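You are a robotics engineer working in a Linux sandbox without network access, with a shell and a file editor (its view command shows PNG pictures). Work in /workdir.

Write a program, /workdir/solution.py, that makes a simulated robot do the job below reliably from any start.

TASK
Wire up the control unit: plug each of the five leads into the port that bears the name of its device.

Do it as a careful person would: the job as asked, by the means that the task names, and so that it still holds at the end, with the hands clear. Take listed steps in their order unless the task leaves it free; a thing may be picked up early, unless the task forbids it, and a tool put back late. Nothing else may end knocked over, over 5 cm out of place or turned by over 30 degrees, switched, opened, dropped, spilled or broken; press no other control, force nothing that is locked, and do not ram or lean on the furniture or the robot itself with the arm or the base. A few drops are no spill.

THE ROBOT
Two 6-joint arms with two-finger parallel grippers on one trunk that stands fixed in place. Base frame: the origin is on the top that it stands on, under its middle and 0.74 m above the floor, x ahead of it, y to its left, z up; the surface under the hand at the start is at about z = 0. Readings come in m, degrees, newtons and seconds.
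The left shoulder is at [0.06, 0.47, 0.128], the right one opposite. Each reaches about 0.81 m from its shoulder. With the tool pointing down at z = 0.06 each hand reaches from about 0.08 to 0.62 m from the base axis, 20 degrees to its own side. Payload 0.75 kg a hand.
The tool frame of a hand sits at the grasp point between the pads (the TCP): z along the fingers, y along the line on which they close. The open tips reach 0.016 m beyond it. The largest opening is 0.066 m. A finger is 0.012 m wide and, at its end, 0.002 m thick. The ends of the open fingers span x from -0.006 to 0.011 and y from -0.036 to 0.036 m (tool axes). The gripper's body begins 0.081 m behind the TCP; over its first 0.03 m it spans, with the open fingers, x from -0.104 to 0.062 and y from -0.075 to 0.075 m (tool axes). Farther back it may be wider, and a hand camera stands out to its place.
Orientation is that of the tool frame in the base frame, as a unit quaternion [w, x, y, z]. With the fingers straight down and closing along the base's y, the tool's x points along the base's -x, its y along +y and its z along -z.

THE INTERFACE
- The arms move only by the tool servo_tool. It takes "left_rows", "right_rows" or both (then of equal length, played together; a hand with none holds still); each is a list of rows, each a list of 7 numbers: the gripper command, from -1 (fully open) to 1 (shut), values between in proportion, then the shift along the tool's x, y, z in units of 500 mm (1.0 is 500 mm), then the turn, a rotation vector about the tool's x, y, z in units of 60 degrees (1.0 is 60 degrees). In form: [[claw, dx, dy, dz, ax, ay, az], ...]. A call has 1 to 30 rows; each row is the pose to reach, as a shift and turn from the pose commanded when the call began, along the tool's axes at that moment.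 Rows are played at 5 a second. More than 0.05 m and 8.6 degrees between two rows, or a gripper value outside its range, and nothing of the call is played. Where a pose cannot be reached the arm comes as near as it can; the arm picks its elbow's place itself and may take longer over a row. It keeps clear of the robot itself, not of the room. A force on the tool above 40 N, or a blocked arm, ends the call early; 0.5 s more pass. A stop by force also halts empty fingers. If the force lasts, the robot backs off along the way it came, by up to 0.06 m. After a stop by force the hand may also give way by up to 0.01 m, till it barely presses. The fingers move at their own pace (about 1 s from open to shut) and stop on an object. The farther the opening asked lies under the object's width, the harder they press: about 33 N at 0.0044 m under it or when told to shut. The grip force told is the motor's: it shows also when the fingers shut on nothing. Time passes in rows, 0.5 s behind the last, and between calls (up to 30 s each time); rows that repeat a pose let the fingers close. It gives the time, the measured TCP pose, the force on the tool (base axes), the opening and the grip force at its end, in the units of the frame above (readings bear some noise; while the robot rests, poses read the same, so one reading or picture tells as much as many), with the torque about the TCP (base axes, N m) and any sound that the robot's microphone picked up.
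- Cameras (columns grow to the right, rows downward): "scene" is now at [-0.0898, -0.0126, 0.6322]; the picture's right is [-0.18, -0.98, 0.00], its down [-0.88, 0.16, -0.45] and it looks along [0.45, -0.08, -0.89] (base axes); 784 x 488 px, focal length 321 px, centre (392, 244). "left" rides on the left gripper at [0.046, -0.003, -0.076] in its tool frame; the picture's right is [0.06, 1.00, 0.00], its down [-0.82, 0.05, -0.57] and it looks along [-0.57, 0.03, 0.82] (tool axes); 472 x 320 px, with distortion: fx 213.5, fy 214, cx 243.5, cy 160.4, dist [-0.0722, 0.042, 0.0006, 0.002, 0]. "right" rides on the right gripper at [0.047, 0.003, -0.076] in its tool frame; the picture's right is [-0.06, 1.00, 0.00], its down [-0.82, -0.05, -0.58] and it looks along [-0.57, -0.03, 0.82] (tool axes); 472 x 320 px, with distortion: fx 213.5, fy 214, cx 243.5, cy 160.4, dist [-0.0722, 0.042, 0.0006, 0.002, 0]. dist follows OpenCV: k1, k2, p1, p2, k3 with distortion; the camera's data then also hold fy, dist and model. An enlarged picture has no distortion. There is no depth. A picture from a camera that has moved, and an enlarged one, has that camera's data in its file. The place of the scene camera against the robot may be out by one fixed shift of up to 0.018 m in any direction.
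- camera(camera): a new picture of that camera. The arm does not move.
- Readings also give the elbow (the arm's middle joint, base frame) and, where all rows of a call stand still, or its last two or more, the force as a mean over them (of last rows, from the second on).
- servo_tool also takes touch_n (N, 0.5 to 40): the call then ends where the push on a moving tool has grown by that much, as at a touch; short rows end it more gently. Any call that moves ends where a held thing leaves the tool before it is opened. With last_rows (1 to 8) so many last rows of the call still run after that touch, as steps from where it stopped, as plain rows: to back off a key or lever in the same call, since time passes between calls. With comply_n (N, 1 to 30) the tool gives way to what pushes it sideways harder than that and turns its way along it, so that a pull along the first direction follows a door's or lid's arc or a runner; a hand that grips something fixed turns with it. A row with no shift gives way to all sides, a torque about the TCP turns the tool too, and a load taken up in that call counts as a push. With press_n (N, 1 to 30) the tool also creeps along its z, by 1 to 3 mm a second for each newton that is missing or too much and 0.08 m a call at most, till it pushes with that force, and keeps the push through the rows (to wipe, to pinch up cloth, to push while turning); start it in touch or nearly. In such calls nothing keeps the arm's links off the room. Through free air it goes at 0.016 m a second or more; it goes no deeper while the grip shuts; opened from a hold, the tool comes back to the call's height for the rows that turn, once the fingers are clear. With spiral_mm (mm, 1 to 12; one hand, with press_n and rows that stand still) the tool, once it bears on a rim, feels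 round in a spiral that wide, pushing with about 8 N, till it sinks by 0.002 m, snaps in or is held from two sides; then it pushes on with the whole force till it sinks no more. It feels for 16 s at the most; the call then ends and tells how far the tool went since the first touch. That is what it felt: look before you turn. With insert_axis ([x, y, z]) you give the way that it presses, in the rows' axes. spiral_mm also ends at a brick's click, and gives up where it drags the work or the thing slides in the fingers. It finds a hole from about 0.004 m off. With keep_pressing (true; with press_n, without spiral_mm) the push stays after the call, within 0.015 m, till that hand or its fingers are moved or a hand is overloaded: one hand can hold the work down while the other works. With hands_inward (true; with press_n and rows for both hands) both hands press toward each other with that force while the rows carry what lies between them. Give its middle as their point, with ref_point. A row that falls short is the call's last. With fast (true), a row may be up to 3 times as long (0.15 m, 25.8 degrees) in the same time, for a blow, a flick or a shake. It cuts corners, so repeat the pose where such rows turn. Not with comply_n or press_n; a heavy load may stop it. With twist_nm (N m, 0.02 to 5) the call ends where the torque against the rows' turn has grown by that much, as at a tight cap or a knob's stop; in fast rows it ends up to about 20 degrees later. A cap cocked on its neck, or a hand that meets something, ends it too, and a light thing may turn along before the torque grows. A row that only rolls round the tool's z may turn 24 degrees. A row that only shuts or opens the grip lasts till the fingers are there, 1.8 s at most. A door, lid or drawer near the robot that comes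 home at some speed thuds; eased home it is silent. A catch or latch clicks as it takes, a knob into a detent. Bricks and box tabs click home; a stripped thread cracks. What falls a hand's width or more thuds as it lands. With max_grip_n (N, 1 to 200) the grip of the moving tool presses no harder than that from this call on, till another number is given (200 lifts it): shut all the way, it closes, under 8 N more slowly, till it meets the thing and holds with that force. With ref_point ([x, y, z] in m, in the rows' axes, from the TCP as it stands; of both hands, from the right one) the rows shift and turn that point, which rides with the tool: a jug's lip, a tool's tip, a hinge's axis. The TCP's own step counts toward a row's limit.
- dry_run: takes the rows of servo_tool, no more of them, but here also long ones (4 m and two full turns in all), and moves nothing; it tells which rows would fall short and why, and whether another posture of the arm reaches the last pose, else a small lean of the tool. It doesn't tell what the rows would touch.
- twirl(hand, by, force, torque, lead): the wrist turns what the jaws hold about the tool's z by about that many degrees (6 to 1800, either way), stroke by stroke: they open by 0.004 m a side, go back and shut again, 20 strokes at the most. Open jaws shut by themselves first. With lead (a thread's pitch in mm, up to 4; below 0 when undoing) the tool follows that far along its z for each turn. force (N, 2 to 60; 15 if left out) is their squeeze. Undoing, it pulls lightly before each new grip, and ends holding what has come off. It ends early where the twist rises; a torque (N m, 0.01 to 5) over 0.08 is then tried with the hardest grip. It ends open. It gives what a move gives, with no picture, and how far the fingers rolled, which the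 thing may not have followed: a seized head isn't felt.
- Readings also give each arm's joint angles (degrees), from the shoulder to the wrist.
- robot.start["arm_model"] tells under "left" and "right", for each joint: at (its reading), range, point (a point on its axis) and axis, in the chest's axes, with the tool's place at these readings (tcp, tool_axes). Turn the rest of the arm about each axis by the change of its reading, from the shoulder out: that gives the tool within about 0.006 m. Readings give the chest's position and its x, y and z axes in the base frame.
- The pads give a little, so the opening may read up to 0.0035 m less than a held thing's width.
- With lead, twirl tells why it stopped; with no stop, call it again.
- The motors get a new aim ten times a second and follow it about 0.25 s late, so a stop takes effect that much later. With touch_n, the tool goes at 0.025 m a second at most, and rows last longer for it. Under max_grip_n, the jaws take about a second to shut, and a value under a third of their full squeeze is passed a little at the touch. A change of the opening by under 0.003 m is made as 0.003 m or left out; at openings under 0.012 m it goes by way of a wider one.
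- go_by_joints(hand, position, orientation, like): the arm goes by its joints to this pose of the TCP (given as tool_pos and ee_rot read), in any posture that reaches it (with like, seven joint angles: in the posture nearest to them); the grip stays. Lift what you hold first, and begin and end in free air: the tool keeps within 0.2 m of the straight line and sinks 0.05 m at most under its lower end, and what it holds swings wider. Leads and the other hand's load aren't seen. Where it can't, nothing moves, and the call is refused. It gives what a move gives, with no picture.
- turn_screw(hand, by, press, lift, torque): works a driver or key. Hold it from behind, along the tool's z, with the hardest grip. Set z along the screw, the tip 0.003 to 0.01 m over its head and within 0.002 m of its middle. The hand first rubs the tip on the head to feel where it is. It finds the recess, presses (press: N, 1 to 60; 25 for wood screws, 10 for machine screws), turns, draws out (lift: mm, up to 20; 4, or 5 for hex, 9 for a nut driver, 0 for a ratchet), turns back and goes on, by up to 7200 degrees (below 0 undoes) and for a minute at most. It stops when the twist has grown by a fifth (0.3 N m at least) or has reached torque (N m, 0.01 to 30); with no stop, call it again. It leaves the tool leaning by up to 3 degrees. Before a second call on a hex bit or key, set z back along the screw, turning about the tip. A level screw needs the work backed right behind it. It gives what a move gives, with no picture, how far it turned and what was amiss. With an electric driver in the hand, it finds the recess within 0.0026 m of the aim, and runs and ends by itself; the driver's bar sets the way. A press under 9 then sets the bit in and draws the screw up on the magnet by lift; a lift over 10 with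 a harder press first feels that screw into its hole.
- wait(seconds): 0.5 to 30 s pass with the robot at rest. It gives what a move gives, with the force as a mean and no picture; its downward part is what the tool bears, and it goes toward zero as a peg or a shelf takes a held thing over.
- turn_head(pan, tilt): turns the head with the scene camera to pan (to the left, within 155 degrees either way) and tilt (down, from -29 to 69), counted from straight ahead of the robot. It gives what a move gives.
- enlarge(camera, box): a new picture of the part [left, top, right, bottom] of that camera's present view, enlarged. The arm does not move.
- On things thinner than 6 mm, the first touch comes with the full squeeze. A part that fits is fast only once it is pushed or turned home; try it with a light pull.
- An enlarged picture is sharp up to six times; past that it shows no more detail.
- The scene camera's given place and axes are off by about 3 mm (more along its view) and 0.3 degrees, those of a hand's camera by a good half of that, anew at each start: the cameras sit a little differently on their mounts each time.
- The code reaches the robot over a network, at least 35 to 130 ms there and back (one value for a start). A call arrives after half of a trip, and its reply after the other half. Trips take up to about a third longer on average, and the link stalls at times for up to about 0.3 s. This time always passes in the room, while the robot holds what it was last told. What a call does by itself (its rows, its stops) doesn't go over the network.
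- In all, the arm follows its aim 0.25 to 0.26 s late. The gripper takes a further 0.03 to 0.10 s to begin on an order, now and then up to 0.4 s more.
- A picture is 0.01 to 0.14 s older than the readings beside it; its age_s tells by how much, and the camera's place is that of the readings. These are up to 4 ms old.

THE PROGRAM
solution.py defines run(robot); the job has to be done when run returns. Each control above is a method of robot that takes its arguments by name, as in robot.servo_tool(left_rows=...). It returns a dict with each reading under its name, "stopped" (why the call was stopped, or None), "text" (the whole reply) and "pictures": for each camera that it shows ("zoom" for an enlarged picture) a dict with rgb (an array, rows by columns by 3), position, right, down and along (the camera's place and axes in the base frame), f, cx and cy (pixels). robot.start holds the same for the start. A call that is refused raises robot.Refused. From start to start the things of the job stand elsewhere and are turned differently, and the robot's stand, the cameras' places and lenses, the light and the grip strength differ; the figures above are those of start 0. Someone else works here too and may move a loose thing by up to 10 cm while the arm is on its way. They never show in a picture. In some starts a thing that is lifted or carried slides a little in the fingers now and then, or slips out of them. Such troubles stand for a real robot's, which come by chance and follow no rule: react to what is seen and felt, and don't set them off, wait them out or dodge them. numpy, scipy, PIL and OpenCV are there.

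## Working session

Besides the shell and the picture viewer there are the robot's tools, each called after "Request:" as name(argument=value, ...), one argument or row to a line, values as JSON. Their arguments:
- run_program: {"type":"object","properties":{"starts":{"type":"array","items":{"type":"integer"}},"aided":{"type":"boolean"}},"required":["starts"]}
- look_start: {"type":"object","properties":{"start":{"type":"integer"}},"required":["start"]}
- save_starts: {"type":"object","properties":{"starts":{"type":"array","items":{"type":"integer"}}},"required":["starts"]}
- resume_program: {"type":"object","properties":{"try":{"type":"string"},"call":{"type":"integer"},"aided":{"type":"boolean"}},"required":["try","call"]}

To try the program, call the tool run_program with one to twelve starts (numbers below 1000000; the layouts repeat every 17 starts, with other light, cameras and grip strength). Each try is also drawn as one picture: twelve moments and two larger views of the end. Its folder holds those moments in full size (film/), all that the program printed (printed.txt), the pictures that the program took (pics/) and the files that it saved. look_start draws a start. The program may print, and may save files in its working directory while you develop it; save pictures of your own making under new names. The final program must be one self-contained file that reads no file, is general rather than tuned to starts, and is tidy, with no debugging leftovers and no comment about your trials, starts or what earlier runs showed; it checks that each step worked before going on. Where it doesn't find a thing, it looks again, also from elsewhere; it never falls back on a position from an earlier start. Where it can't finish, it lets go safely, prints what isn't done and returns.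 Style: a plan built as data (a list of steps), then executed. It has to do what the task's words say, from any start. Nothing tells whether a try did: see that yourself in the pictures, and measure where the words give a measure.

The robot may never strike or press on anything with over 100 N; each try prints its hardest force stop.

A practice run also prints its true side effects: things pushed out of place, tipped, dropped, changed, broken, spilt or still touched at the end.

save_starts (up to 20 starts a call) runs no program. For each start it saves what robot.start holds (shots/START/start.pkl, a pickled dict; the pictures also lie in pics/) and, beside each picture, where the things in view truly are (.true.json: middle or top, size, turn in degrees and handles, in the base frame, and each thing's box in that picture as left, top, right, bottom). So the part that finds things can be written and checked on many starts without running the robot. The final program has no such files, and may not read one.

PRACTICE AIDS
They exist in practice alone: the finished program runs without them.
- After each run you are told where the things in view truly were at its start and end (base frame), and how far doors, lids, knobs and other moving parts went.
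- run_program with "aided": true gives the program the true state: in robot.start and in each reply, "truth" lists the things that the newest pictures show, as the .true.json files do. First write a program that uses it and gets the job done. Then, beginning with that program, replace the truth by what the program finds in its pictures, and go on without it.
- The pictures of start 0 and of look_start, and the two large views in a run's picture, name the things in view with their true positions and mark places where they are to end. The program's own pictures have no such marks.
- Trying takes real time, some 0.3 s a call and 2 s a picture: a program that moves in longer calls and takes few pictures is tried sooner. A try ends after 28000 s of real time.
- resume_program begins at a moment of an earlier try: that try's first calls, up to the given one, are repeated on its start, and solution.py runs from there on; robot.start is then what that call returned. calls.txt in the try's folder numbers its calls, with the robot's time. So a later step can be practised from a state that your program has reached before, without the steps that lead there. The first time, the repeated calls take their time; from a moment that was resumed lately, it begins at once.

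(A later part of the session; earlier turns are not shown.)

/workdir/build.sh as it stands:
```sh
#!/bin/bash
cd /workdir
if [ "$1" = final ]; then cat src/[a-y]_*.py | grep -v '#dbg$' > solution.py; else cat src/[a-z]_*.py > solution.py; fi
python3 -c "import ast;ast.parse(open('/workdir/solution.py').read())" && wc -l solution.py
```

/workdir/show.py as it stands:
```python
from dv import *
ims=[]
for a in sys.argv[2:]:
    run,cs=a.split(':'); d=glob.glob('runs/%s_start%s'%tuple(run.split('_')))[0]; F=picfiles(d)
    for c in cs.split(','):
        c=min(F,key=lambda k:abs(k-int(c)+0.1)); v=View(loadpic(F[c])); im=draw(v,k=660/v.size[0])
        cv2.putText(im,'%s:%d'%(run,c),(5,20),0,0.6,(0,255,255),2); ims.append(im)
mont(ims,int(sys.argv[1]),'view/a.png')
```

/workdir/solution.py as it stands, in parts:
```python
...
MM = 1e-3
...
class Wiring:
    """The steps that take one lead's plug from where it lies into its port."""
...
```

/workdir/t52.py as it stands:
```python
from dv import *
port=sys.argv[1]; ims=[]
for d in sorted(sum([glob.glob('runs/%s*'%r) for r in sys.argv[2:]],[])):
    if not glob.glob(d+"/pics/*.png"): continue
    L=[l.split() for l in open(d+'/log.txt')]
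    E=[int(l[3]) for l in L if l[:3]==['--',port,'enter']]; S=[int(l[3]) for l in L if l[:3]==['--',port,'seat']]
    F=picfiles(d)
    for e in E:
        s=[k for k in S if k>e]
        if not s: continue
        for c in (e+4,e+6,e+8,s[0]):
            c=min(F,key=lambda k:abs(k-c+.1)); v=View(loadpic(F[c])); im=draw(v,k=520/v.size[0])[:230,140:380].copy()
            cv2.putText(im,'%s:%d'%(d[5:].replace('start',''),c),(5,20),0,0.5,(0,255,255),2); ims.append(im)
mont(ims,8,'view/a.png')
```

Request:
run_program(
  starts=[4,1,9,14,3,7],
)

```text
start 4: the program ran to its end; ended at 467 s after 384 calls; force stops 0; side effects: none; picture: runs/024_start4/film.png
truly, at the start (base frame, m): grey lead middle [0.237, -0.224, 0.003]; grey plug middle [0.349, 0.014, 0.009], turned 88.0 degrees; yellow lead middle [0.267, -0.209, 0.004]; yellow plug middle [0.348, -0.059, 0.009], turned 92.0 degrees; white lead middle [0.307, -0.191, 0.004]; white plug middle [0.335, -0.112, 0.01], turned 93.0 degrees; blue lead middle [0.306, 0.233, 0.004]; blue plug middle [0.372, 0.174, 0.01], turned 91.0 degrees; orange lead middle [0.267, 0.255, 0.004]; orange plug middle [0.394, 0.07, 0.009], turned 98.0 degrees; spare stop button middle [0.519, -0.309, 0.05], slid to 0.0 (shut 0.0, open 0.008); spare pedal middle [0.513, 0.391, 0.036], turned to -0.0 degrees (shut 0.0, open 11.0)
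truly, at the end (base frame, m): grey lead middle [0.372, -0.165, 0.028]; grey plug middle [0.496, 0.132, 0.066], turned -79.0 degrees; yellow lead middle [0.427, -0.131, 0.047]; yellow plug middle [0.499, -0.092, 0.066], turned -97.0 degrees; white lead middle [0.45, -0.079, 0.042]; white plug middle [0.499, -0.036, 0.066], turned -95.0 degrees; blue lead middle [0.443, 0.117, 0.038]; blue plug middle [0.497, 0.076, 0.066], turned -114.0 degrees; orange lead middle [0.393, 0.149, 0.027]; orange plug middle [0.498, 0.02, 0.066], turned -98.0 degrees; spare pedal middle [0.513, 0.391, 0.036], turned to -0.0 degrees (shut 0.0, open 11.0); spare stop button middle [0.519, -0.309, 0.05], slid to 0.0 (shut 0.0, open 0.008)
truly, parts that move: spare stop button slides from 0 (shut) to 8 (open) mm: 0 at the start, 0 to 0 on the way, 0 at the end; spare pedal turns from 0 (shut) to 11 (open) degrees: -0 at the start, -0 to -0 on the way, -0 at the end
practice weak push 3
Trouble with the lead for port 4 from the right: its plug does not go home.

start 1: the program ran to its end; ended at 452 s after 388 calls; force stops 0; side effects: none; picture: runs/024_start1/film.png
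truly, at the start (base frame, m): grey lead middle [0.223, -0.261, 0.003]; grey plug middle [0.298, -0.018, 0.009], turned 92.0 degrees; yellow lead middle [0.249, -0.242, 0.004]; yellow plug middle [0.299, -0.085, 0.009], turned 95.0 degrees; white lead middle [0.289, -0.21, 0.004]; white plug middle [0.306, -0.122, 0.01], turned 100.0 degrees; blue lead middle [0.231, 0.193, 0.004]; blue plug middle [0.306, 0.124, 0.01], turned 93.0 degrees; orange lead middle [0.186, 0.221, 0.004]; orange plug middle [0.339, 0.041, 0.009], turned 95.0 degrees; spare stop button middle [0.516, -0.305, 0.05], slid to 0.0 (shut 0.0, open 0.008); spare pedal middle [0.413, 0.387, 0.036], turned to -0.0 degrees (shut 0.0, open 11.0)
truly, at the end (base frame, m): grey lead middle [0.347, -0.172, 0.024]; grey plug middle [0.433, 0.129, 0.066], turned -79.0 degrees; yellow lead middle [0.401, -0.141, 0.047]; yellow plug middle [0.467, -0.092, 0.066], turned -70.0 degrees; white lead middle [0.415, -0.087, 0.041]; white plug middle [0.458, -0.037, 0.066], turned -81.0 degrees; blue lead middle [0.38, 0.109, 0.038]; blue plug middle [0.441, 0.074, 0.066], turned -70.0 degrees; orange lead middle [0.329, 0.129, 0.027]; orange plug middle [0.449, 0.018, 0.066], turned -93.0 degrees; spare pedal middle [0.413, 0.387, 0.036], turned to -0.0 degrees (shut 0.0, open 11.0); spare stop button middle [0.516, -0.305, 0.05], slid to 0.0 (shut 0.0, open 0.008)
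truly, parts that move: spare stop button slides from 0 (shut) to 8 (open) mm: 0 at the start, 0 to 0 on the way, 0 at the end; spare pedal turns from 0 (shut) to 11 (open) degrees: -0 at the start, -0 to -0 on the way, -0 at the end
practice weak push 4
Trouble with the lead for port 5 from the right: its plug does not go home.

start 9: the program ran to its end; ended at 360 s after 304 calls; force stops 0; side effects: none; picture: runs/024_start9/film.png
truly, at the start (base frame, m): grey lead middle [0.23, -0.283, 0.003]; grey plug middle [0.308, -0.048, 0.009], turned 98.0 degrees; yellow lead middle [0.278, -0.264, 0.004]; yellow plug middle [0.363, -0.11, 0.01], turned 103.0 degrees; white lead middle [0.32, -0.247, 0.004]; white plug middle [0.371, -0.178, 0.01], turned 101.0 degrees; blue lead middle [0.266, 0.172, 0.004]; blue plug middle [0.329, 0.095, 0.01], turned 93.0 degrees; orange lead middle [0.223, 0.198, 0.004]; orange plug middle [0.357, 0.01, 0.009], turned 98.0 degrees; spare stop button middle [0.527, -0.341, 0.05], slid to 0.0 (shut 0.0, open 0.008); spare pedal middle [0.461, 0.356, 0.036], turned to -0.0 degrees (shut 0.0, open 11.0)
truly, at the end (base frame, m): grey lead middle [0.379, -0.125, 0.022]; grey plug middle [0.468, 0.097, 0.066], turned -49.0 degrees; yellow lead middle [0.4, -0.178, 0.051]; yellow plug middle [0.489, -0.126, 0.066], turned -69.0 degrees; white lead middle [0.437, -0.118, 0.041]; white plug middle [0.484, -0.07, 0.066], turned -64.0 degrees; blue lead middle [0.426, 0.074, 0.045]; blue plug middle [0.473, 0.041, 0.066], turned -91.0 degrees; orange lead middle [0.34, 0.181, 0.027]; orange plug middle [0.478, -0.014, 0.066], turned -84.0 degrees; spare pedal middle [0.461, 0.356, 0.036], turned to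 -0.0 degrees (shut 0.0, open 11.0); spare stop button middle [0.527, -0.341, 0.05], slid to 0.0 (shut 0.0, open 0.008)
truly, parts that move: spare stop button slides from 0 (shut) to 8 (open) mm: 0 at the start, 0 to 0 on the way, 0 at the end; spare pedal turns from 0 (shut) to 11 (open) degrees: -0 at the start, -0 to -0 on the way, -0 at the end
practice weak push 4

start 14: the program ran to its end; ended at 441 s after 373 calls; force stops 0; side effects: none; picture: runs/024_start14/film.png
truly, at the start (base frame, m): grey lead middle [0.212, -0.174, 0.003]; grey plug middle [0.336, 0.046, 0.009], turned 88.0 degrees; yellow lead middle [0.26, -0.157, 0.004]; yellow plug middle [0.371, -0.009, 0.01], turned 86.0 degrees; white lead middle [0.294, -0.135, 0.004]; white plug middle [0.345, -0.058, 0.01], turned 92.0 degrees; blue lead middle [0.29, 0.274, 0.004]; blue plug middle [0.318, 0.173, 0.01], turned 81.0 degrees; orange lead middle [0.268, 0.306, 0.004]; orange plug middle [0.393, 0.109, 0.009], turned 93.0 degrees; spare stop button middle [0.491, -0.271, 0.05], slid to 0.0 (shut 0.0, open 0.008); spare pedal middle [0.52, 0.429, 0.036], turned to -0.0 degrees (shut 0.0, open 11.0)
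truly, at the end (base frame, m): grey lead middle [0.351, -0.113, 0.027]; grey plug middle [0.49, 0.171, 0.066], turned -80.0 degrees; yellow lead middle [0.387, -0.094, 0.037]; yellow plug middle [0.482, -0.053, 0.066], turned -70.0 degrees; white lead middle [0.431, -0.039, 0.04]; white plug middle [0.485, 0.003, 0.066], turned -78.0 degrees; blue lead middle [0.435, 0.16, 0.038]; blue plug middle [0.488, 0.115, 0.066], turned -114.0 degrees; orange lead middle [0.382, 0.194, 0.027]; orange plug middle [0.486, 0.059, 0.066], turned -101.0 degrees; spare pedal middle [0.52, 0.429, 0.036], turned to -0.0 degrees (shut 0.0, open 11.0); spare stop button middle [0.491, -0.271, 0.05], slid to 0.0 (shut 0.0, open 0.008)
truly, parts that move: spare stop button slides from 0 (shut) to 8 (open) mm: 0 at the start, 0 to 0 on the way, 0 at the end; spare pedal turns from 0 (shut) to 11 (open) degrees: -0 at the start, -0 to -0 on the way, -0 at the end
practice weak push 3
Trouble with the lead for port 4 from the right: its plug does not go home.

start 3: the program ran to its end; ended at 501 s after 400 calls; force stops 0; side effects: none; picture: runs/024_start3/film.png
truly, at the start (base frame, m): grey lead middle [0.221, -0.165, 0.003]; grey plug middle [0.371, 0.089, 0.009], turned 92.0 degrees; yellow lead middle [0.246, -0.153, 0.004]; yellow plug middle [0.341, -0.019, 0.009], turned 81.0 degrees; white lead middle [0.301, -0.127, 0.004]; white plug middle [0.37, -0.063, 0.01], turned 89.0 degrees; blue lead middle [0.304, 0.265, 0.004]; blue plug middle [0.359, 0.168, 0.01], turned 86.0 degrees; orange lead middle [0.263, 0.316, 0.004]; orange plug middle [0.379, 0.127, 0.009], turned 89.0 degrees; spare stop button middle [0.487, -0.267, 0.05], slid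 to 0.0 (shut 0.0, open 0.008); spare pedal middle [0.521, 0.432, 0.036], turned to -0.0 degrees (shut 0.0, open 11.0)
truly, at the end (base frame, m): grey lead middle [0.341, -0.107, 0.026]; grey plug middle [0.49, 0.175, 0.066], turned -95.0 degrees; yellow lead middle [0.394, -0.083, 0.056]; yellow plug middle [0.48, -0.049, 0.066], turned -69.0 degrees; white lead middle [0.429, -0.035, 0.04]; white plug middle [0.483, 0.007, 0.066], turned -78.0 degrees; blue lead middle [0.431, 0.167, 0.037]; blue plug middle [0.487, 0.119, 0.066], turned -119.0 degrees; orange lead middle [0.384, 0.197, 0.027]; orange plug middle [0.485, 0.063, 0.066], turned -105.0 degrees; spare pedal middle [0.521, 0.432, 0.036], turned to -0.0 degrees (shut 0.0, open 11.0); spare stop button middle [0.487, -0.267, 0.05], slid to 0.0 (shut 0.0, open 0.008)
truly, parts that move: spare stop button slides from 0 (shut) to 8 (open) mm: 0 at the start, 0 to 0 on the way, 0 at the end; spare pedal turns from 0 (shut) to 11 (open) degrees: -0 at the start, -0 to -0 on the way, -0 at the end
practice weak push 4
Trouble with the lead for port 5 from the right: its plug does not go home.

start 7: the program ran to its end; ended at 471 s after 382 calls; force stops 0; side effects: none; picture: runs/024_start7/film.png
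truly, at the start (base frame, m): grey lead middle [0.229, -0.265, 0.003]; grey plug middle [0.302, 0.014, 0.009], turned 109.0 degrees; yellow lead middle [0.246, -0.245, 0.004]; yellow plug middle [0.285, -0.079, 0.01], turned 96.0 degrees; white lead middle [0.294, -0.212, 0.004]; white plug middle [0.327, -0.123, 0.01], turned 107.0 degrees; blue lead middle [0.21, 0.186, 0.004]; blue plug middle [0.291, 0.132, 0.01], turned 103.0 degrees; orange lead middle [0.136, 0.216, 0.003]; orange plug middle [0.263, 0.089, 0.009], turned 103.0 degrees; spare stop button middle [0.516, -0.298, 0.05], slid to 0.0 (shut 0.0, open 0.008); spare pedal middle [0.378, 0.388, 0.036], turned to -0.0 degrees (shut 0.0, open 11.0)
truly, at the end (base frame, m): grey lead middle [0.338, -0.177, 0.025]; grey plug middle [0.411, 0.132, 0.066], turned -81.0 degrees; yellow lead middle [0.389, -0.141, 0.045]; yellow plug middle [0.456, -0.088, 0.066], turned -66.0 degrees; white lead middle [0.402, -0.087, 0.039]; white plug middle [0.445, -0.033, 0.066], turned -62.0 degrees; blue lead middle [0.36, 0.108, 0.038]; blue plug middle [0.422, 0.077, 0.066], turned -94.0 degrees; orange lead middle [0.317, 0.119, 0.03]; orange plug middle [0.434, 0.022, 0.066], turned -102.0 degrees; spare pedal middle [0.378, 0.388, 0.036], turned to -0.0 degrees (shut 0.0, open 11.0); spare stop button middle [0.516, -0.298, 0.05], slid to 0.0 (shut 0.0, open 0.008)
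truly, parts that move: spare stop button slides from 0 (shut) to 8 (open) mm: 0 at the start, 0 to 0 on the way, 0 at the end; spare pedal turns from 0 (shut) to 11 (open) degrees: -0 at the start, -0 to -0 on the way, -0 at the end
practice weak push 4
Trouble with the lead for port 5 from the right: its plug does not go home.
```

```bash
cd /workdir && for d in runs/024_*; do echo == $d; grep -A22 -e "unjam" $d/log.txt | grep -v -E "boot|taken" | cut -c1-130 | head -14;  grep -A4 -m1 -e "-- 2 enter" $d/log.txt | grep -o "tip \[[^]]*\]" | sed 's/tip//' | tr '\n' ' '; echo; done; python3 t52.py 2 024
```

```text
== runs/024_start1
-- 4 unjam 308 353.50
  in 6.40 dir [-0.39 -0.02] cam [0.8 -40.1 92.7] rings 1.47 F [-0.50 0.20 0.70]
  in 6.40 dir [-0.02 -0.28] cam [5.8 -39.0 98.9] rings 1.74 F [1.2 0.0 -2.3]
  in 6.60 dir [-0.38 0.32] cam [1.3 -40.9 96.4] rings 1.51 F [0.20 -0.10 0.40]
  press -9 (0 0 5)
  tip [3.2 -4.3 7.5] dir [1.50 -1.16] cam [1.3 -40.9 96.4] 0.80 rings 1.91 F [-2.0 5.3 0.4]
-- 4 let_go 317 361.60
-- 4 inspect 328 385.60
-- 4 find 329 385.60
plug [289.0 -12.5 9.5] 1.11 [-0.27 -0.17 0.03] 0.75 moved 5.49
-- 4 lay_out 330 385.60
arm left 0.05 0.00 [23.9 -17.9 17.1]
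-- 4 pick 330 385.60
near (([-1.0 12.0 -4.2] [-0.29 -0.19 -0.00] 0.83))
 [-50.1 22.7 15.0]  [-47.9 12.5 9.1]  [-20.9 2.5 9.9]  [-1.7 -1.6 8.5] 
== runs/024_start14
-- 3 unjam 121 141.70
  in 7.40 dir [-0.39 0.44] cam [3.0 -38.7 100.8] rings 2.47 F [1.1 -1.0 -1.9]
  in 7.20 dir [0.21 -0.17] cam [4.0 -42.8 94.7] rings 2.54 F [0.70 -1.40 1.50]
  in 7.40 dir [0.12 0.11] cam [2.1 -39.5 96.8] rings 2.60 F [0.70 -1.40 1.20]
  press -9 (0 0 5)
  tip [4.6 -2.3 8.2] dir [1.49 -1.05] cam [2.1 -39.5 96.8] 0.99 rings 2.70 F [-2.9 3.4 -0.4]
-- 3 let_go 130 149.40
-- 3 inspect 141 174.90
-- 3 find 142 174.90
plug [318.1 177.7 9.6] 23.00 [-1.11 -0.52 0.22] 0.91 moved 4.14
-- 3 lay_out 143 174.90
arm left 0.00 0.00 [2.4 -13.2 1.0]
-- 3 pick 143 174.90
near (([-2.8 2.6 -4.8] [-1.12 -0.56 0.16] 0.91) ([72.5 -59.4 -3.5] [0.12 -0.44 -0.96] 0.85) ([61.7 -53.2 10.5] [0.09 -0.48 -1.02] 
 [-60.2 13.7 17.5]  [-47.2 13.7 7.7]  [-21.1 4.6 9.0]  [-0.6 0.1 7.1] 
== runs/024_start3
-- 4 unjam 320 392.80
  in 6.80 dir [-0.42 0.24] cam [0.6 -39.4 99.1] rings 1.79 F [-1.20 1.30 -0.80]
  in 6.80 dir [0.11 -0.09] cam [3.3 -41.3 97.9] rings 1.75 F [-2.8 4.3 0.3]
  in 7.00 dir [-0.21 0.12] cam [2.1 -43.5 94.9] rings 1.70 F [-4.9 4.4 0.9]
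  press -9 (0 0 5)
  tip [4.8 -2.9 7.5] dir [1.6 -0.5] cam [2.1 -43.5 94.9] 0.82 rings 1.91 F [-3.3 3.4 -0.5]
-- 4 let_go 329 401.30
-- 4 inspect 340 426.90
-- 4 find 341 426.90
plug [373.8 74.9 9.4] 0.26 [-0.07 0.08 0.29] 0.57 moved 8.74
-- 4 lay_out 343 426.90
arm left 0.17 5.00 [14.4 24.1 -3.1]
-- 4 pick 343 426.90
near (([-7.0 2.1 3.6] [-0.12 -0.01 0.19] 0.76))
 [-61.3 12.6 16.5]  [-49.7 12.4 6.8]  [-22.1 5.3 7.5]  [0.8 2.8 7.7] 
== runs/024_start4
-- 3 unjam 141 161.20
  in 7.40 dir [0.35 0.32] cam [1.0 -39.1 102.4] rings 2.47 F [2.7 -3.7 -0.9]
  in 7.60 dir [0.30 -0.31] cam [5.0 -44.1 96.2] rings 2.42 F [-0.3 -1.3 2.7]
  in 7.60 dir [-0.27 -0.07] cam [1.6 -39.3 95.0] rings 2.68 F [-0.9 0.9 1.9]
  press -9 (0 0 5)
  tip [5.9 -2.9 8.9] dir [1.7 -0.9] cam [1.6 -39.3 95.0] 0.74 rings 2.89 F [-3.3 4.1 0.2]
-- 3 let_go 150 169.60
-- 3 inspect 161 194.60
-- 3 find 162 194.60
plug [349.6 171.4 9.4] 40.12 [-0.97 -0.61 0.05] 0.89 moved 8.85
-- 3 lay_out 163 194.60
arm left 0.00 0.00 [8.9 4.7 -11.0]
-- 3 pick 163 194.60
near (([-8.4 1.8 -0.7] [-1.03 -0.56 0.17] 0.91))
 [-61.1 10.6 10.9]  [-48.6 6.8 8.0]  [-22.9 3.8 6.5]  [-0.9 -0.5 6.8] 
== runs/024_start7
-- 4 unjam 301 367.00
  in 7.00 dir [-0.34 -0.07] cam [3.4 -43.6 98.1] rings 1.79 F [1.0 -4.1 -0.8]
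  in 7.00 dir [0.17 -0.34] cam [4.7 -42.9 96.7] rings 1.79 F [-0.10 0.10 1.30]
  in 7.20 dir [-0.18 0.10] cam [3.1 -42.2 96.4] rings 1.81 F [0.20 0.20 1.30]
  press -9 (0 0 5)
  tip [2.6 -4.1 4.1] dir [0.95 -1.01] cam [3.1 -42.2 96.4] 0.78 rings 1.98 F [-1.7 4.1 -0.7]
-- 4 let_go 310 375.30
-- 4 inspect 321 400.00
-- 4 find 322 400.00
plug [291.4 24.2 9.5] 17.72 [-0.15 -0.04 0.14] 0.74 moved 0.66
-- 4 lay_out 323 400.00
arm left 0.00 0.00 [21.0 -3.9 1.7]
-- 4 pick 323 400.00
near (([-4.4 0.6 -2.0] [-0.18 -0.06 0.11] 0.87))
 [-60.3 15.4 15.9]  [-47.5 13.9 5.9]  [-20.0 4.0 8.8]  [-1.9 1.2 8.1] 
== runs/024_start9
 [-60.9 13.4 16.4]  [-48.2 10.3 7.7]  [-23.4 6.9 7.6]  [-1.2 2.8 6.7] 
```

View /workdir/view/a.png

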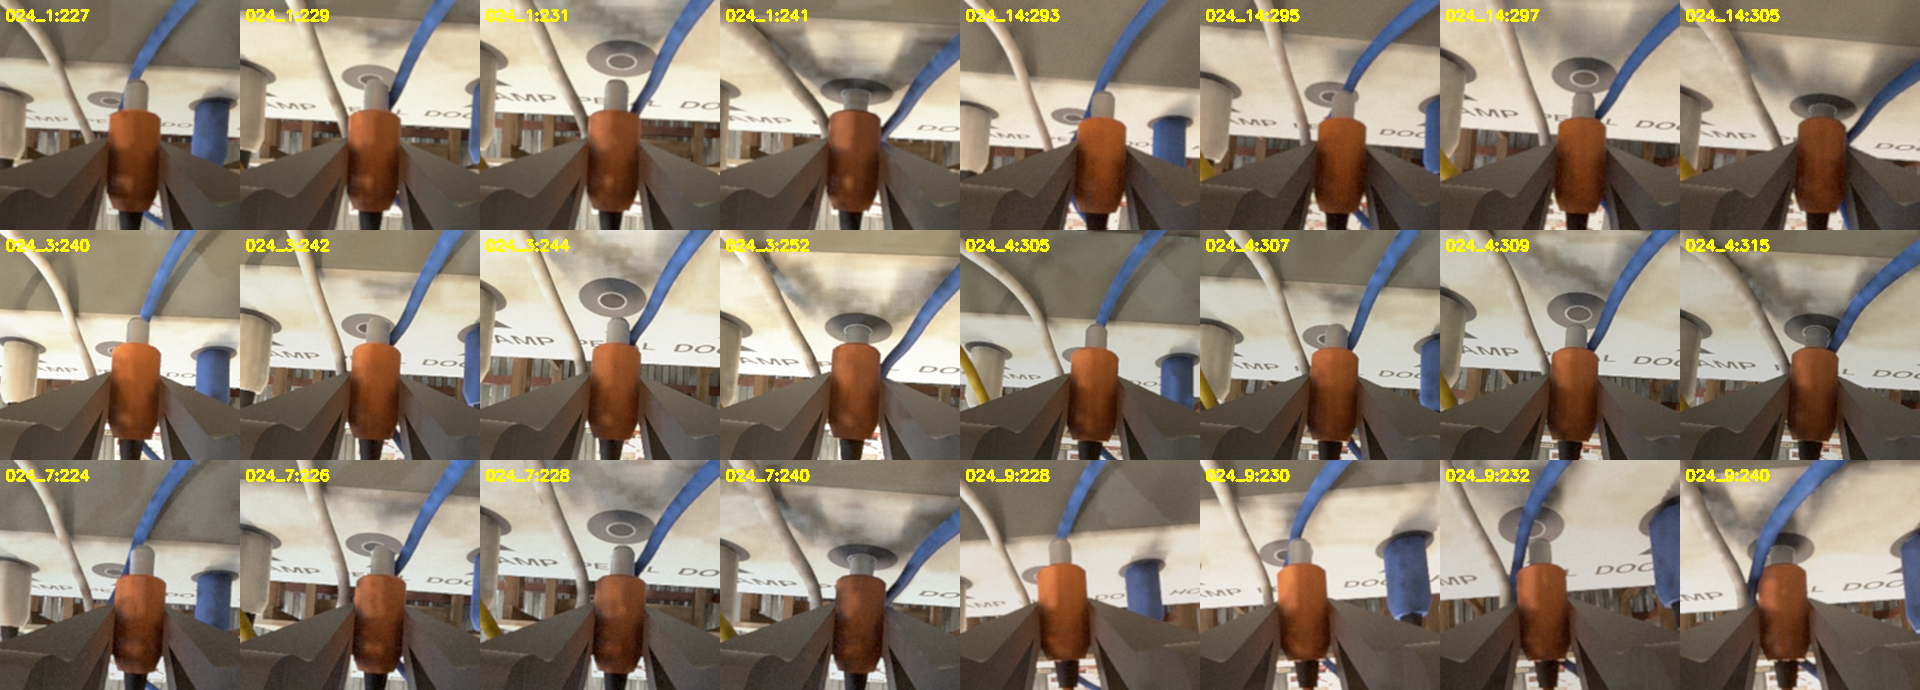

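```bash
cd /workdir && cat > faults3.py <<'E'


_seed = lambda job: int(job.bench.link.robot.start['pictures']['scene']['rgb'].sum()) % 100000
_seat, _press = Wiring.seat, Wiring.press
def press(self, force, wiggle):
    if getattr(self, 'weak', 0) and (self.lead.depth or 0) > 8.3 * MM: return
    _press(self, force, wiggle)
def seat(self):
    self.weak = self.lead.port == (0, 1, 3)[_seed(self) % 3] and not self.jams
    if self.weak: print('practice weak push', self.lead.port)
    try: _seat(self)
    finally: self.weak = 0
Wiring.seat, Wiring.press = seat, press
E
./build.sh; cat faults.py faults3.py >> solution.py
```

```text
1553 solution.py
```

Request:
run_program(
  starts=[5,14,6,4,11,16],
)

```text
start 5: the program ran to its end; ended at 646 s after 505 calls; force stops 0; side effects: none; picture: runs/025_start5/film.png
truly, at the start (base frame, m): grey lead middle [0.249, -0.264, 0.003]; grey plug middle [0.345, -0.041, 0.009], turned 90.0 degrees; yellow lead middle [0.281, -0.247, 0.004]; yellow plug middle [0.352, -0.094, 0.009], turned 96.0 degrees; white lead middle [0.324, -0.223, 0.004]; white plug middle [0.356, -0.145, 0.01], turned 93.0 degrees; blue lead middle [0.288, 0.204, 0.004]; blue plug middle [0.328, 0.129, 0.01], turned 89.0 degrees; orange lead middle [0.258, 0.23, 0.003]; orange plug middle [0.396, 0.089, 0.009], turned 97.0 degrees; spare stop button middle [0.538, -0.334, 0.05], slid to 0.0 (shut 0.0, open 0.008); spare pedal middle [0.502, 0.365, 0.036], turned to -0.0 degrees (shut 0.0, open 11.0)
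truly, at the end (base frame, m): grey lead middle [0.382, -0.192, 0.026]; grey plug middle [0.497, 0.106, 0.066], turned -88.0 degrees; yellow lead middle [0.439, -0.158, 0.046]; yellow plug middle [0.51, -0.118, 0.066], turned -64.0 degrees; white lead middle [0.459, -0.107, 0.041]; white plug middle [0.507, -0.062, 0.066], turned -88.0 degrees; blue lead middle [0.447, 0.089, 0.04]; blue plug middle [0.501, 0.05, 0.066], turned -93.0 degrees; orange lead middle [0.396, 0.111, 0.028]; orange plug middle [0.504, -0.006, 0.066], turned -112.0 degrees; spare pedal middle [0.502, 0.365, 0.036], turned to -0.0 degrees (shut 0.0, open 11.0); spare stop button middle [0.538, -0.334, 0.05], slid to 0.0 (shut 0.0, open 0.008)
truly, parts that move: spare stop button slides from 0 (shut) to 8 (open) mm: 0 at the start, 0 to 0 on the way, 0 at the end; spare pedal turns from 0 (shut) to 11 (open) degrees: -0 at the start, -0 to -0 on the way, -0 at the end
practice drop in carry 1
Trouble with the lead for port 2 from the right: practice drop.
practice drop 3 2
Trouble with the lead for port 4 from the right: the fingers do not hold its plug, or not that alone.
practice weak push 3
practice drop 4 5
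Trouble with the lead for port 5 from the right: the fingers do not hold its plug, or not that alone.
Trouble with the lead for port 5 from the right: the fingers do not get down beside its plug.
Trouble with the lead for port 5 from the right: something keeps the hand off its plug.
Trouble with the lead for port 5 from the right: the fingers do not get down beside its plug.

start 14: the program ran to its end; ended at 678 s after 522 calls; force stops 0; side effects: none; picture: runs/025_start14/film.png
truly, at the start (base frame, m): grey lead middle [0.212, -0.174, 0.003]; grey plug middle [0.336, 0.046, 0.009], turned 88.0 degrees; yellow lead middle [0.26, -0.157, 0.004]; yellow plug middle [0.371, -0.009, 0.01], turned 86.0 degrees; white lead middle [0.294, -0.135, 0.004]; white plug middle [0.345, -0.058, 0.01], turned 92.0 degrees; blue lead middle [0.29, 0.274, 0.004]; blue plug middle [0.318, 0.173, 0.01], turned 81.0 degrees; orange lead middle [0.268, 0.306, 0.004]; orange plug middle [0.393, 0.109, 0.009], turned 93.0 degrees; spare stop button middle [0.491, -0.271, 0.05], slid to 0.0 (shut 0.0, open 0.008); spare pedal middle [0.52, 0.429, 0.036], turned to -0.0 degrees (shut 0.0, open 11.0)
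truly, at the end (base frame, m): grey lead middle [0.35, -0.114, 0.028]; grey plug middle [0.49, 0.171, 0.066], turned -98.0 degrees; yellow lead middle [0.393, -0.09, 0.04]; yellow plug middle [0.482, -0.053, 0.066], turned -71.0 degrees; white lead middle [0.43, -0.041, 0.043]; white plug middle [0.484, 0.003, 0.067], turned -63.0 degrees; blue lead middle [0.446, 0.144, 0.045]; blue plug middle [0.488, 0.115, 0.066], turned -113.0 degrees; orange lead middle [0.379, 0.196, 0.026]; orange plug middle [0.486, 0.06, 0.066], turned -116.0 degrees; spare pedal middle [0.52, 0.429, 0.036], turned to -0.0 degrees (shut 0.0, open 11.0); spare stop button middle [0.491, -0.271, 0.05], slid to 0.0 (shut 0.0, open 0.008)
truly, parts that move: spare stop button slides from 0 (shut) to 8 (open) mm: 0 at the start, 0 to 0 on the way, 0 at the end; spare pedal turns from 0 (shut) to 11 (open) degrees: -0 at the start, -0 to -0 on the way, -0 at the end
practice weak push 1
Trouble with the lead for port 2 from the right: its plug does not go home.
practice weak push 1
practice drop 3 3
Trouble with the lead for port 4 from the right: the fingers do not hold its plug, or not that alone.
practice drop in carry 2
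Trouble with the lead for port 3 from the right: practice drop.
practice drop in carry 4
Trouble with the lead for port 5 from the right: practice drop.

start 6: the program ran to its end; ended at 1027 s after 743 calls; force stops 0; side effects: none; picture: runs/025_start6/film.png
truly, at the start (base frame, m): grey lead middle [0.246, -0.163, 0.003]; grey plug middle [0.383, 0.095, 0.009], turned 92.0 degrees; yellow lead middle [0.287, -0.144, 0.004]; yellow plug middle [0.395, 0.025, 0.01], turned 88.0 degrees; white lead middle [0.32, -0.115, 0.004]; white plug middle [0.371, -0.024, 0.01], turned 93.0 degrees; blue lead middle [0.321, 0.275, 0.004]; blue plug middle [0.372, 0.178, 0.01], turned 83.0 degrees; orange lead middle [0.268, 0.318, 0.003]; orange plug middle [0.363, 0.137, 0.009], turned 92.0 degrees; spare stop button middle [0.516, -0.261, 0.05], slid to 0.0 (shut 0.0, open 0.008); spare pedal middle [0.537, 0.438, 0.036], turned to -0.0 degrees (shut 0.0, open 11.0)
truly, at the end (base frame, m): grey lead middle [0.369, -0.111, 0.027]; grey plug middle [0.511, 0.181, 0.066], turned -68.0 degrees; yellow lead middle [0.414, -0.084, 0.04]; yellow plug middle [0.506, -0.043, 0.066], turned -75.0 degrees; white lead middle [0.432, -0.058, 0.042]; white plug middle [0.507, 0.013, 0.066], turned -71.0 degrees; blue lead middle [0.333, 0.243, 0.01]; blue plug middle [0.381, 0.187, 0.01], turned 139.0 degrees; orange lead middle [0.42, 0.19, 0.03]; orange plug middle [0.508, 0.069, 0.066], turned -117.0 degrees; spare pedal middle [0.537, 0.438, 0.036], turned to -0.0 degrees (shut 0.0, open 11.0); spare stop button middle [0.516, -0.261, 0.05], slid to 0.0 (shut 0.0, open 0.008)
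truly, parts that move: spare stop button slides from 0 (shut) to 8 (open) mm: 0 at the start, 0 to 0 on the way, 0 at the end; spare pedal turns from 0 (shut) to 11 (open) degrees: -0 at the start, -0 to -0 on the way, -0 at the end
practice drop 1 3
Trouble with the lead for port 2 from the right: the fingers do not hold its plug, or not that alone.
practice drop 3 5
Trouble with the lead for port 4 from the right: the fingers do not hold its plug, or not that alone.
Trouble with the lead for port 4 from the right: its plug lies nowhere in sight.
Trouble with the lead for port 4 from the right: its plug lies nowhere in sight.
practice drop 2 3
Trouble with the lead for port 3 from the right: the fingers do not hold its plug, or not that alone.
Trouble with the lead for port 3 from the right: neither arm can take its plug to the port.
Trouble with the lead for port 4 from the right: the left arm was stopped: stopped in row 2 (left hand): the arm was blocked; the commanded pose is now the measured one.
Trouble with the lead for port 4 from the right: its plug went out of sight under the hand.
Trouble with the lead for port 4 from the right: the left arm was stopped: stopped in row 3 (left hand): the arm was blocked; the commanded pose is now the measured one.
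practice weak push 3
Trouble with the lead for port 4 from the right: its plug does not go home.
Not done: the lead for port 4 from the right is not plugged in.

start 4: the program ran to its end; ended at 503 s after 403 calls; force stops 0; side effects: none; picture: runs/025_start4/film.png
truly, at the start (base frame, m): grey lead middle [0.237, -0.224, 0.003]; grey plug middle [0.349, 0.014, 0.009], turned 88.0 degrees; yellow lead middle [0.267, -0.209, 0.004]; yellow plug middle [0.348, -0.059, 0.009], turned 92.0 degrees; white lead middle [0.307, -0.191, 0.004]; white plug middle [0.335, -0.112, 0.01], turned 93.0 degrees; blue lead middle [0.306, 0.233, 0.004]; blue plug middle [0.372, 0.174, 0.01], turned 91.0 degrees; orange lead middle [0.267, 0.255, 0.004]; orange plug middle [0.394, 0.07, 0.009], turned 98.0 degrees; spare stop button middle [0.519, -0.309, 0.05], slid to 0.0 (shut 0.0, open 0.008); spare pedal middle [0.513, 0.391, 0.036], turned to -0.0 degrees (shut 0.0, open 11.0)
truly, at the end (base frame, m): grey lead middle [0.372, -0.165, 0.028]; grey plug middle [0.496, 0.132, 0.066], turned -74.0 degrees; yellow lead middle [0.427, -0.13, 0.047]; yellow plug middle [0.499, -0.092, 0.066], turned -77.0 degrees; white lead middle [0.45, -0.078, 0.042]; white plug middle [0.499, -0.036, 0.066], turned -78.0 degrees; blue lead middle [0.443, 0.117, 0.039]; blue plug middle [0.497, 0.076, 0.066], turned -97.0 degrees; orange lead middle [0.393, 0.149, 0.028]; orange plug middle [0.498, 0.02, 0.066], turned -92.0 degrees; spare pedal middle [0.513, 0.391, 0.036], turned to -0.0 degrees (shut 0.0, open 11.0); spare stop button middle [0.519, -0.309, 0.05], slid to 0.0 (shut 0.0, open 0.008)
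truly, parts that move: spare stop button slides from 0 (shut) to 8 (open) mm: 0 at the start, 0 to 0 on the way, 0 at the end; spare pedal turns from 0 (shut) to 11 (open) degrees: -0 at the start, -0 to -0 on the way, -0 at the end
practice drop 1 3
Trouble with the lead for port 2 from the right: the fingers do not hold its plug, or not that alone.
practice weak push 1
practice drop 2 2
Trouble with the lead for port 3 from the right: the fingers do not hold its plug, or not that alone.

start 11: the program ran to its end; ended at 357 s after 303 calls; force stops 0; side effects: none; picture: runs/025_start11/film.png
truly, at the start (base frame, m): grey lead middle [0.239, -0.271, 0.003]; grey plug middle [0.29, 0.005, 0.009], turned 109.0 degrees; yellow lead middle [0.273, -0.235, 0.004]; yellow plug middle [0.312, -0.046, 0.01], turned 94.0 degrees; white lead middle [0.324, -0.193, 0.004]; white plug middle [0.378, -0.1, 0.01], turned 101.0 degrees; blue lead middle [0.238, 0.179, 0.004]; blue plug middle [0.327, 0.12, 0.01], turned 98.0 degrees; orange lead middle [0.166, 0.207, 0.003]; orange plug middle [0.299, 0.054, 0.009], turned 103.0 degrees; spare stop button middle [0.536, -0.304, 0.05], slid to 0.0 (shut 0.0, open 0.008); spare pedal middle [0.402, 0.383, 0.036], turned to -0.0 degrees (shut 0.0, open 11.0)
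truly, at the end (base frame, m): grey lead middle [0.364, -0.184, 0.029]; grey plug middle [0.434, 0.126, 0.066], turned -57.0 degrees; yellow lead middle [0.391, -0.164, 0.043]; yellow plug middle [0.477, -0.094, 0.066], turned -71.0 degrees; white lead middle [0.423, -0.093, 0.039]; white plug middle [0.466, -0.039, 0.066], turned -75.0 degrees; blue lead middle [0.379, 0.105, 0.037]; blue plug middle [0.445, 0.071, 0.066], turned -78.0 degrees; orange lead middle [0.297, 0.196, 0.028]; orange plug middle [0.455, 0.016, 0.066], turned -88.0 degrees; spare pedal middle [0.402, 0.383, 0.036], turned to -0.0 degrees (shut 0.0, open 11.0); spare stop button middle [0.536, -0.304, 0.05], slid to 0.0 (shut 0.0, open 0.008)
truly, parts that move: spare stop button slides from 0 (shut) to 8 (open) mm: 0 at the start, 0 to 0 on the way, 0 at the end; spare pedal turns from 0 (shut) to 11 (open) degrees: -0 at the start, -0 to -0 on the way, -0 at the end
practice weak push 0

start 16: the program ran to its end; ended at 480 s after 470 calls; force stops 0; side effects: none; picture: runs/025_start16/film.png
truly, at the start (base frame, m): grey lead middle [0.242, -0.302, 0.003]; grey plug middle [0.363, -0.064, 0.009], turned 87.0 degrees; yellow lead middle [0.292, -0.29, 0.004]; yellow plug middle [0.409, -0.156, 0.01], turned 82.0 degrees; white lead middle [0.324, -0.268, 0.004]; white plug middle [0.381, -0.198, 0.01], turned 95.0 degrees; blue lead middle [0.31, 0.138, 0.004]; blue plug middle [0.345, 0.048, 0.01], turned 93.0 degrees; orange lead middle [0.284, 0.177, 0.004]; orange plug middle [0.408, -0.024, 0.009], turned 89.0 degrees; spare stop button middle [0.52, -0.396, 0.05], slid to 0.0 (shut 0.0, open 0.008); spare pedal middle [0.534, 0.304, 0.036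], turned to -0.0 degrees (shut 0.0, open 11.0)
truly, at the end (base frame, m): grey lead middle [0.392, -0.17, 0.022]; grey plug middle [0.51, 0.046, 0.066], turned -58.0 degrees; yellow lead middle [0.41, -0.221, 0.045]; yellow plug middle [0.506, -0.178, 0.067], turned -84.0 degrees; white lead middle [0.457, -0.164, 0.041]; white plug middle [0.508, -0.122, 0.066], turned -78.0 degrees; blue lead middle [0.512, 0.06, 0.08]; blue plug middle [0.51, -0.01, 0.067], turned -84.0 degrees; orange lead middle [0.394, 0.142, 0.028]; orange plug middle [0.509, -0.066, 0.066], turned -88.0 degrees; spare stop button middle [0.52, -0.396, 0.05], slid to 0.0 (shut 0.0, open 0.008); spare pedal middle [0.534, 0.304, 0.036], turned to -0.0 degrees (shut 0.0, open 11.0)
truly, parts that move: spare stop button slides from 0 (shut) to 8 (open) mm: 0 at the start, 0 to 0 on the way, 0 at the end; spare pedal turns from 0 (shut) to 11 (open) degrees: -0 at the start, -0 to -0 on the way, -0 at the end
practice weak push 0
Trouble with the lead for port 1 from the right: its plug does not go home.
practice weak push 0
Trouble with the lead for port 1 from the right: its plug does not go home.
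practice weak push 0
Trouble with the lead for port 1 from the right: its plug does not go home.
practice weak push 0
Trouble with the lead for port 1 from the right: its plug does not go home.
practice weak push 0
Trouble with the lead for port 1 from the right: its plug does not go home.
practice weak push 0
Trouble with the lead for port 1 from the right: its plug does not go home.
practice weak push 0
Trouble with the lead for port 1 from the right: its plug does not go home.
Not done: the lead for port 1 from the right is not plugged in.
```

```bash
cd /workdir && grep -A22 -e "-- 3 seat" runs/025_start16/log.txt | grep -v boot | cut -c1-120; echo; grep -A22 -e "-- 1 seat" -e "1 unjam" runs/025_start14/log.txt | grep -v -E "boot|taken" | cut -c1-120; echo;  grep -B14 -A3 "TROUBLE the left arm was" runs/025_start6/log.txt | cut -c1-220
```

```text
-- 3 seat 115 137.20
 variant 0 right
   ! 116 servo_tool (heard: snap) None
  press 9 (0 0 5)
  in 11.60 dir [-0.29 0.25] cam [-2.2 -43.5 95.1] rings 2.68 F [8.6 9.9 4.2]
  in 11.60 dir [-0.25 0.16] cam [-1.0 -43.5 95.1] rings 2.68 F [-2.1 -3.1 -0.6]
-- 3 withdraw 120 142.80
-- 3 inspect 123 150.00
  taken 1 0.57
  taken 3 0.66
  taken 0 -0.73
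  taken 2 -0.68
  taken 4 -0.70
-- 0 find 124 150.00
plug [408.9 -164.9 9.5] -8.07 [0.19 0.18 -0.63] 0.81 moved 0.16
-- 0 lay_out 125 150.00
arm right 0.11 -5.00 [8.4 -7.1 2.5]
-- 0 pick 125 150.00
near (([3.8 5.8 2.9] [0.14 0.13 -0.73] 0.77))
  follow 0.87
  follow 0.87

-- 1 seat 59 68.40
 variant 0 right
  press 9 (0 0 5)
  in 7.20 dir [-0.27 0.46] cam [-3.0 -42.1 95.7] rings 3.11 F [6.2 8.9 4.4]
   ! 62 servo_tool (heard: snap) None
  press 12 (0 0 5)
  in 11.00 dir [-0.66 0.58] cam [-3.1 -41.9 95.3] rings 3.00 F [7.5 9.1 7.5]
  in 11.00 dir [-0.65 0.57] cam [-3.1 -41.9 95.3] rings 3.00 F [7.5 9.1 7.5]
  in 11.00 dir [-0.65 0.57] cam [-3.1 -41.9 95.3] rings 3.00 F [7.5 9.1 7.5]
  in 11.00 dir [-0.64 0.56] cam [-3.1 -41.9 95.3] rings 3.00 F [7.5 9.1 7.5]
  in 11.00 dir [-0.64 0.56] cam [-3.1 -41.9 95.3] rings 3.00 F [7.5 9.1 7.5]
  in 11.00 dir [-0.65 0.55] cam [-3.1 -41.9 95.3] rings 3.00 F [7.5 9.1 7.5]
  in 11.00 dir [-0.66 0.45] cam [-2.9 -41.9 95.3] rings 3.02 F [-1.6 -2.0 -0.6]
TROUBLE its plug does not go home
-- 1 unjam 71 77.60
-- 1 let_go 71 77.60
-- 1 inspect 76 86.30
-- 1 return_to_port 77 86.30
  names (0.00 0.31 0.01) 1.81
 offset [3.8 -23.4 1.2] [5.4 -22.6 1.5] [0.7 -2.4 -1.1] 4.51
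-- 1 regrip 83 95.10
  in 11.00 dir [-0.18 -0.01] cam [0.7 -43.5 95.1] rings 3.14 F [-2.6 -4.1 1.1]
  in 11.00 dir [0.01 0.07] cam [-0.9 -43.5 97.0] rings 3.16 F [-0.40 -1.00 0.80]
  in 11.20 dir [0.14 0.22] cam [-3.0 -42.9 99.6] rings 3.23 F [1.7 0.9 0.7]
-- 1 seat 90 99.30
 variant 0 right
  in 11.20 dir [-0.00 0.00] cam [-3.0 -42.9 99.7] rings 3.23 F [1.7 0.9 0.7]
  in 11.20 dir [0.00 0.01] cam [-3.0 -42.9 99.6] rings 3.25 F [1.7 0.9 0.7]
  in 11.20 dir [-0.00 0.01] cam [-3.0 -42.9 99.7] rings 3.25 F [1.7 0.9 0.7]
  in 11.20 dir [-0.01 0.01] cam [-3.0 -42.9 99.7] rings 3.25 F [1.7 0.9 0.7]
  in 11.20 dir [-0.00 0.01] cam [-3.0 -42.9 99.6] rings 3.25 F [1.7 0.9 0.7]
  in 11.20 dir [-0.00 0.01] cam [-3.0 -42.9 99.6] rings 3.25 F [1.7 0.9 0.7]
  in 11.20 dir [-0.01 0.01] cam [-3.0 -42.9 99.6] rings 3.25 F [1.7 0.9 0.7]
  in 11.20 dir [-0.02 -0.07] cam [-2.8 -42.9 99.7] rings 3.21 F [-0.8 -1.9 -0.8]
-- 1 withdraw 100 101.70
-- 1 inspect 103 108.90

  tip [0.1 9.7 0.1] dir [-0.68 1.01] cam [0.8 -40.4 95.5] 0.97 rings 1.61 F [-5.0 25.9 -1.5]
  tip [-0.6 9.4 0.1] dir [-0.37 1.49] cam [0.8 -40.4 95.5] 0.96 rings 1.65 F [-7.4 25.0 -1.2]
  tip [3.1 7.9 0.1] dir [0.01 0.97] cam [0.8 -40.4 95.5] 0.98 rings 1.65 F [-10.5 29.8 4.4]
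  press 5 (0 0 3)
  tip [6.8 12.4 0.2] dir [-0.07 0.61] cam [0.8 -40.4 95.5] 0.93 rings 1.58 F [-4.0 8.1 8.8]
  held [0.7 -40.4 95.5] [3.0 2.6] 0.85
  tip [1.9 12.4 5.1] dir [-1.38 0.78] cam [0.7 -40.4 95.5] 1.00 rings 1.82 F [-0.7 7.6 -3.9]
  tip [4.6 12.1 4.5] dir [-0.54 1.29] cam [0.7 -40.4 95.5] 0.99 rings 1.84 F [-5.2 15.0 -1.9]
  tip [4.7 10.8 1.5] dir [-0.77 1.19] cam [0.7 -40.4 95.5] 0.99 rings 1.88 F [-5.2 18.7 -2.1]
  tip [4.4 10.3 0.1] dir [-0.51 0.90] cam [0.7 -40.4 95.5] 1.00 rings 1.74 F [-6.0 21.2 -2.0]
  tip [2.5 10.0 0.1] dir [-0.12 0.61] cam [0.7 -40.4 95.5] 0.97 rings 1.75 F [-6.0 22.2 -0.6]
  tip [0.5 9.6 0.1] dir [-1.2 2.2] cam [0.7 -40.4 95.5] 1.00 rings 1.70 F [-6.9 25.0 -2.4]
  tip [2.7 8.7 0.1] dir [-1.2 1.7] cam [0.7 -40.4 95.5] 0.99 rings 1.70 F [-7.0 28.8 -2.3]
   ! 561 servo_tool () stopped in row 2 (left hand): the arm was blocked; the commanded pose is now the measured one
TROUBLE the left arm was stopped: stopped in row 2 (left hand): the arm was blocked; the commanded pose is now the measured one
-- 3 unjam 561 768.40
-- 3 let_go 561 768.40
-- 3 inspect 572 792.40
--
 down [-1.3 -0.8 1.6] z 12.29 [-2.4 5.2 0.2]
  follow 0.93
 down [0.76 0.53 -1.48] z 12.48 [-1.8 3.5 0.7]
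 shut 16.80 27.50 [-1.9 2.8 0.8]
-- 3 carry 611 846.00
-- 3 line_up 612 852.50
snapshot 614
  held [1.1 -40.2 93.5] [3.9 -1.3] 0.86
 slid [-1.4 2.4 0.4]
  names (0 0.21 0.06) 0.33
 offset [21.2 -9.0 1.6] [21.5 -9.1 1.5] [-0.13 1.44 0.41] 2.44
-- 3 enter 618 854.00
  tip [-49.4 32.4 5.8] dir [-1.7 1.9] cam [1.1 -40.2 93.5] 0.92 rings 2.04 F [0.9 18.7 -1.8]
   ! 621 servo_tool () stopped in row 3 (left hand): the arm was blocked; the commanded pose is now the measured one
TROUBLE the left arm was stopped: stopped in row 3 (left hand): the arm was blocked; the commanded pose is now the measured one
-- 3 unjam 621 858.70
-- 3 let_go 621 858.70
-- 3 inspect 632 879.70
```

```bash
cd /workdir && grep -n -E "^snapshot|^arm|^-- 3 (enter|find)|^plug|afresh" runs/025_start6/log.txt | cut -c1-160 | tail -32; grep -A12 -e "-- 3 enter 5" runs/025_start6/log.txt | cut -c1-130;  python3 show.py 3 025_6:512,514,518,522,540,560,614,618,620
```

```text
266:plug [359.7 251.0 9.4] 175.05 [0.22 -0.31 -0.79] 0.85 moved 9.52
277:plug [359.7 251.0 9.4] 175.02 [0.22 -0.31 -0.79] 0.85 moved 9.51
279:afresh left ((0 5.00)) [-138.0 167.9 -40.6] [35.4 18.1 107.6 0.0 54.3 30.4] [36.6 17.4 108.8 -0.0 53.7 -145.0]
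295:plug [355.6 244.3 9.5] 22.41 [0.19 -0.33 -0.83] 0.86 moved 5.32
296:arm left 0.00 0.00 [20.9 -8.7 2.0]
315:snapshot 355
349:plug [366.3 106.6 9.5] 1.91 [-0.07 0.05 0.22] 0.80 moved 1.75
351:arm left 0.16 5.00 [20.8 -8.8 1.5]
371:snapshot 409
409:-- 3 find 446 648.20
410:plug [425.3 195.3 9.3] 120.15 [-0.92 -0.49 0.15] 0.80 moved 68.73
412:afresh left ((3 5.00)) [-70.9 114.1 -40.7] [32.9 23.9 100.3 12.5 40.3 144.5] [37.6 33.0 84.3 10.7 77.7 32.3]
428:plug [366.0 190.3 9.2] 28.48 [-0.99 -0.54 0.13] 0.75 moved 9.40
429:arm left 0.03 0.00 [21.6 -8.9 2.4]
448:snapshot 498
453:-- 3 enter 502 723.00
495:-- 3 find 573 792.40
496:plug [363.4 188.3 9.1] 45.66 [-1.13 -0.63 0.05] 0.76 moved 3.24
498:arm left 0.03 0.00 [21.2 -9.0 1.6]
518:-- 3 find 592 821.00
519:plug [363.4 198.4 9.1] 68.05 [-1.14 -0.65 0.02] 0.81 moved 10.14
521:arm left 0.03 0.00 [21.2 -9.0 1.6]
540:snapshot 614
545:-- 3 enter 618 854.00
557:-- 3 find 633 879.70
558:plug [374.8 200.2 9.3] 78.81 [-0.95 -0.56 0.07] 0.73 moved 11.51
560:afresh left ((0 5.00)) [-121.5 117.6 -40.7] [39.7 25.0 96.4 -0.0 58.6 -61.5] [42.5 24.1 97.9 -0.0 58.0 -139.2]
576:plug [365.3 197.2 9.5] 28.22 [-0.96 -0.52 0.16] 0.79 moved 12.56
577:arm left 0.03 0.00 [21.5 -9.1 1.5]
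596:snapshot 684
601:-- 3 enter 688 957.40
652:snapshot 743
-- 3 enter 502 723.00
  tip [-54.9 12.5 13.2] dir [-0.51 0.93] cam [1.0 -40.4 95.5] 1.00 rings 1.89 F [0.7 7.9 -0.3]
  tip [-50.3 8.4 0.7] dir [-0.9 1.5] cam [1.0 -40.4 95.5] 1.00 rings 2.00 F [-2.0 15.9 -0.6]
  tip [-8.6 12.0 13.0] dir [0.00 0.26] cam [1.0 -40.4 95.5] 1.00 rings 2.28 F [-4.4 11.0 -1.2]
  tip [4.1 11.4 5.7] dir [-0.65 1.11] cam [1.0 -40.4 95.5] 0.98 rings 2.19 F [-4.3 13.8 -2.8]
  tip [5.4 11.2 4.1] dir [-0.24 0.71] cam [1.0 -40.4 95.5] 1.00 rings 2.23 F [-3.6 15.0 -2.0]
  tip [4.3 10.3 0.0] dir [0.00 0.97] cam [1.0 -40.4 95.5] 0.99 rings 2.14 F [-3.8 17.1 -1.1]
  tip [3.3 10.0 0.1] dir [-0.23 0.95] cam [1.0 -40.4 95.5] 0.97 rings 2.16 F [-4.9 18.8 -1.8]
  tip [1.5 9.8 0.0] dir [-0.36 1.23] cam [1.0 -40.4 95.5] 1.00 rings 2.09 F [-4.7 19.8 -1.8]
  tip [0.0 9.6 0.0] dir [-0.53 1.15] cam [1.0 -40.4 95.5] 0.92 rings 2.05 F [-4.0 19.9 -1.0]
  tip [3.6 8.0 0.0] dir [0.08 0.99] cam [1.0 -40.4 95.5] 0.97 rings 2.16 F [-8.4 29.0 4.0]
  press 5 (0 0 3)
  tip [7.3 12.2 0.0] dir [-0.03 0.54] cam [1.0 -40.4 95.5] 0.98 rings 2.00 F [-4.3 7.3 8.6]
```

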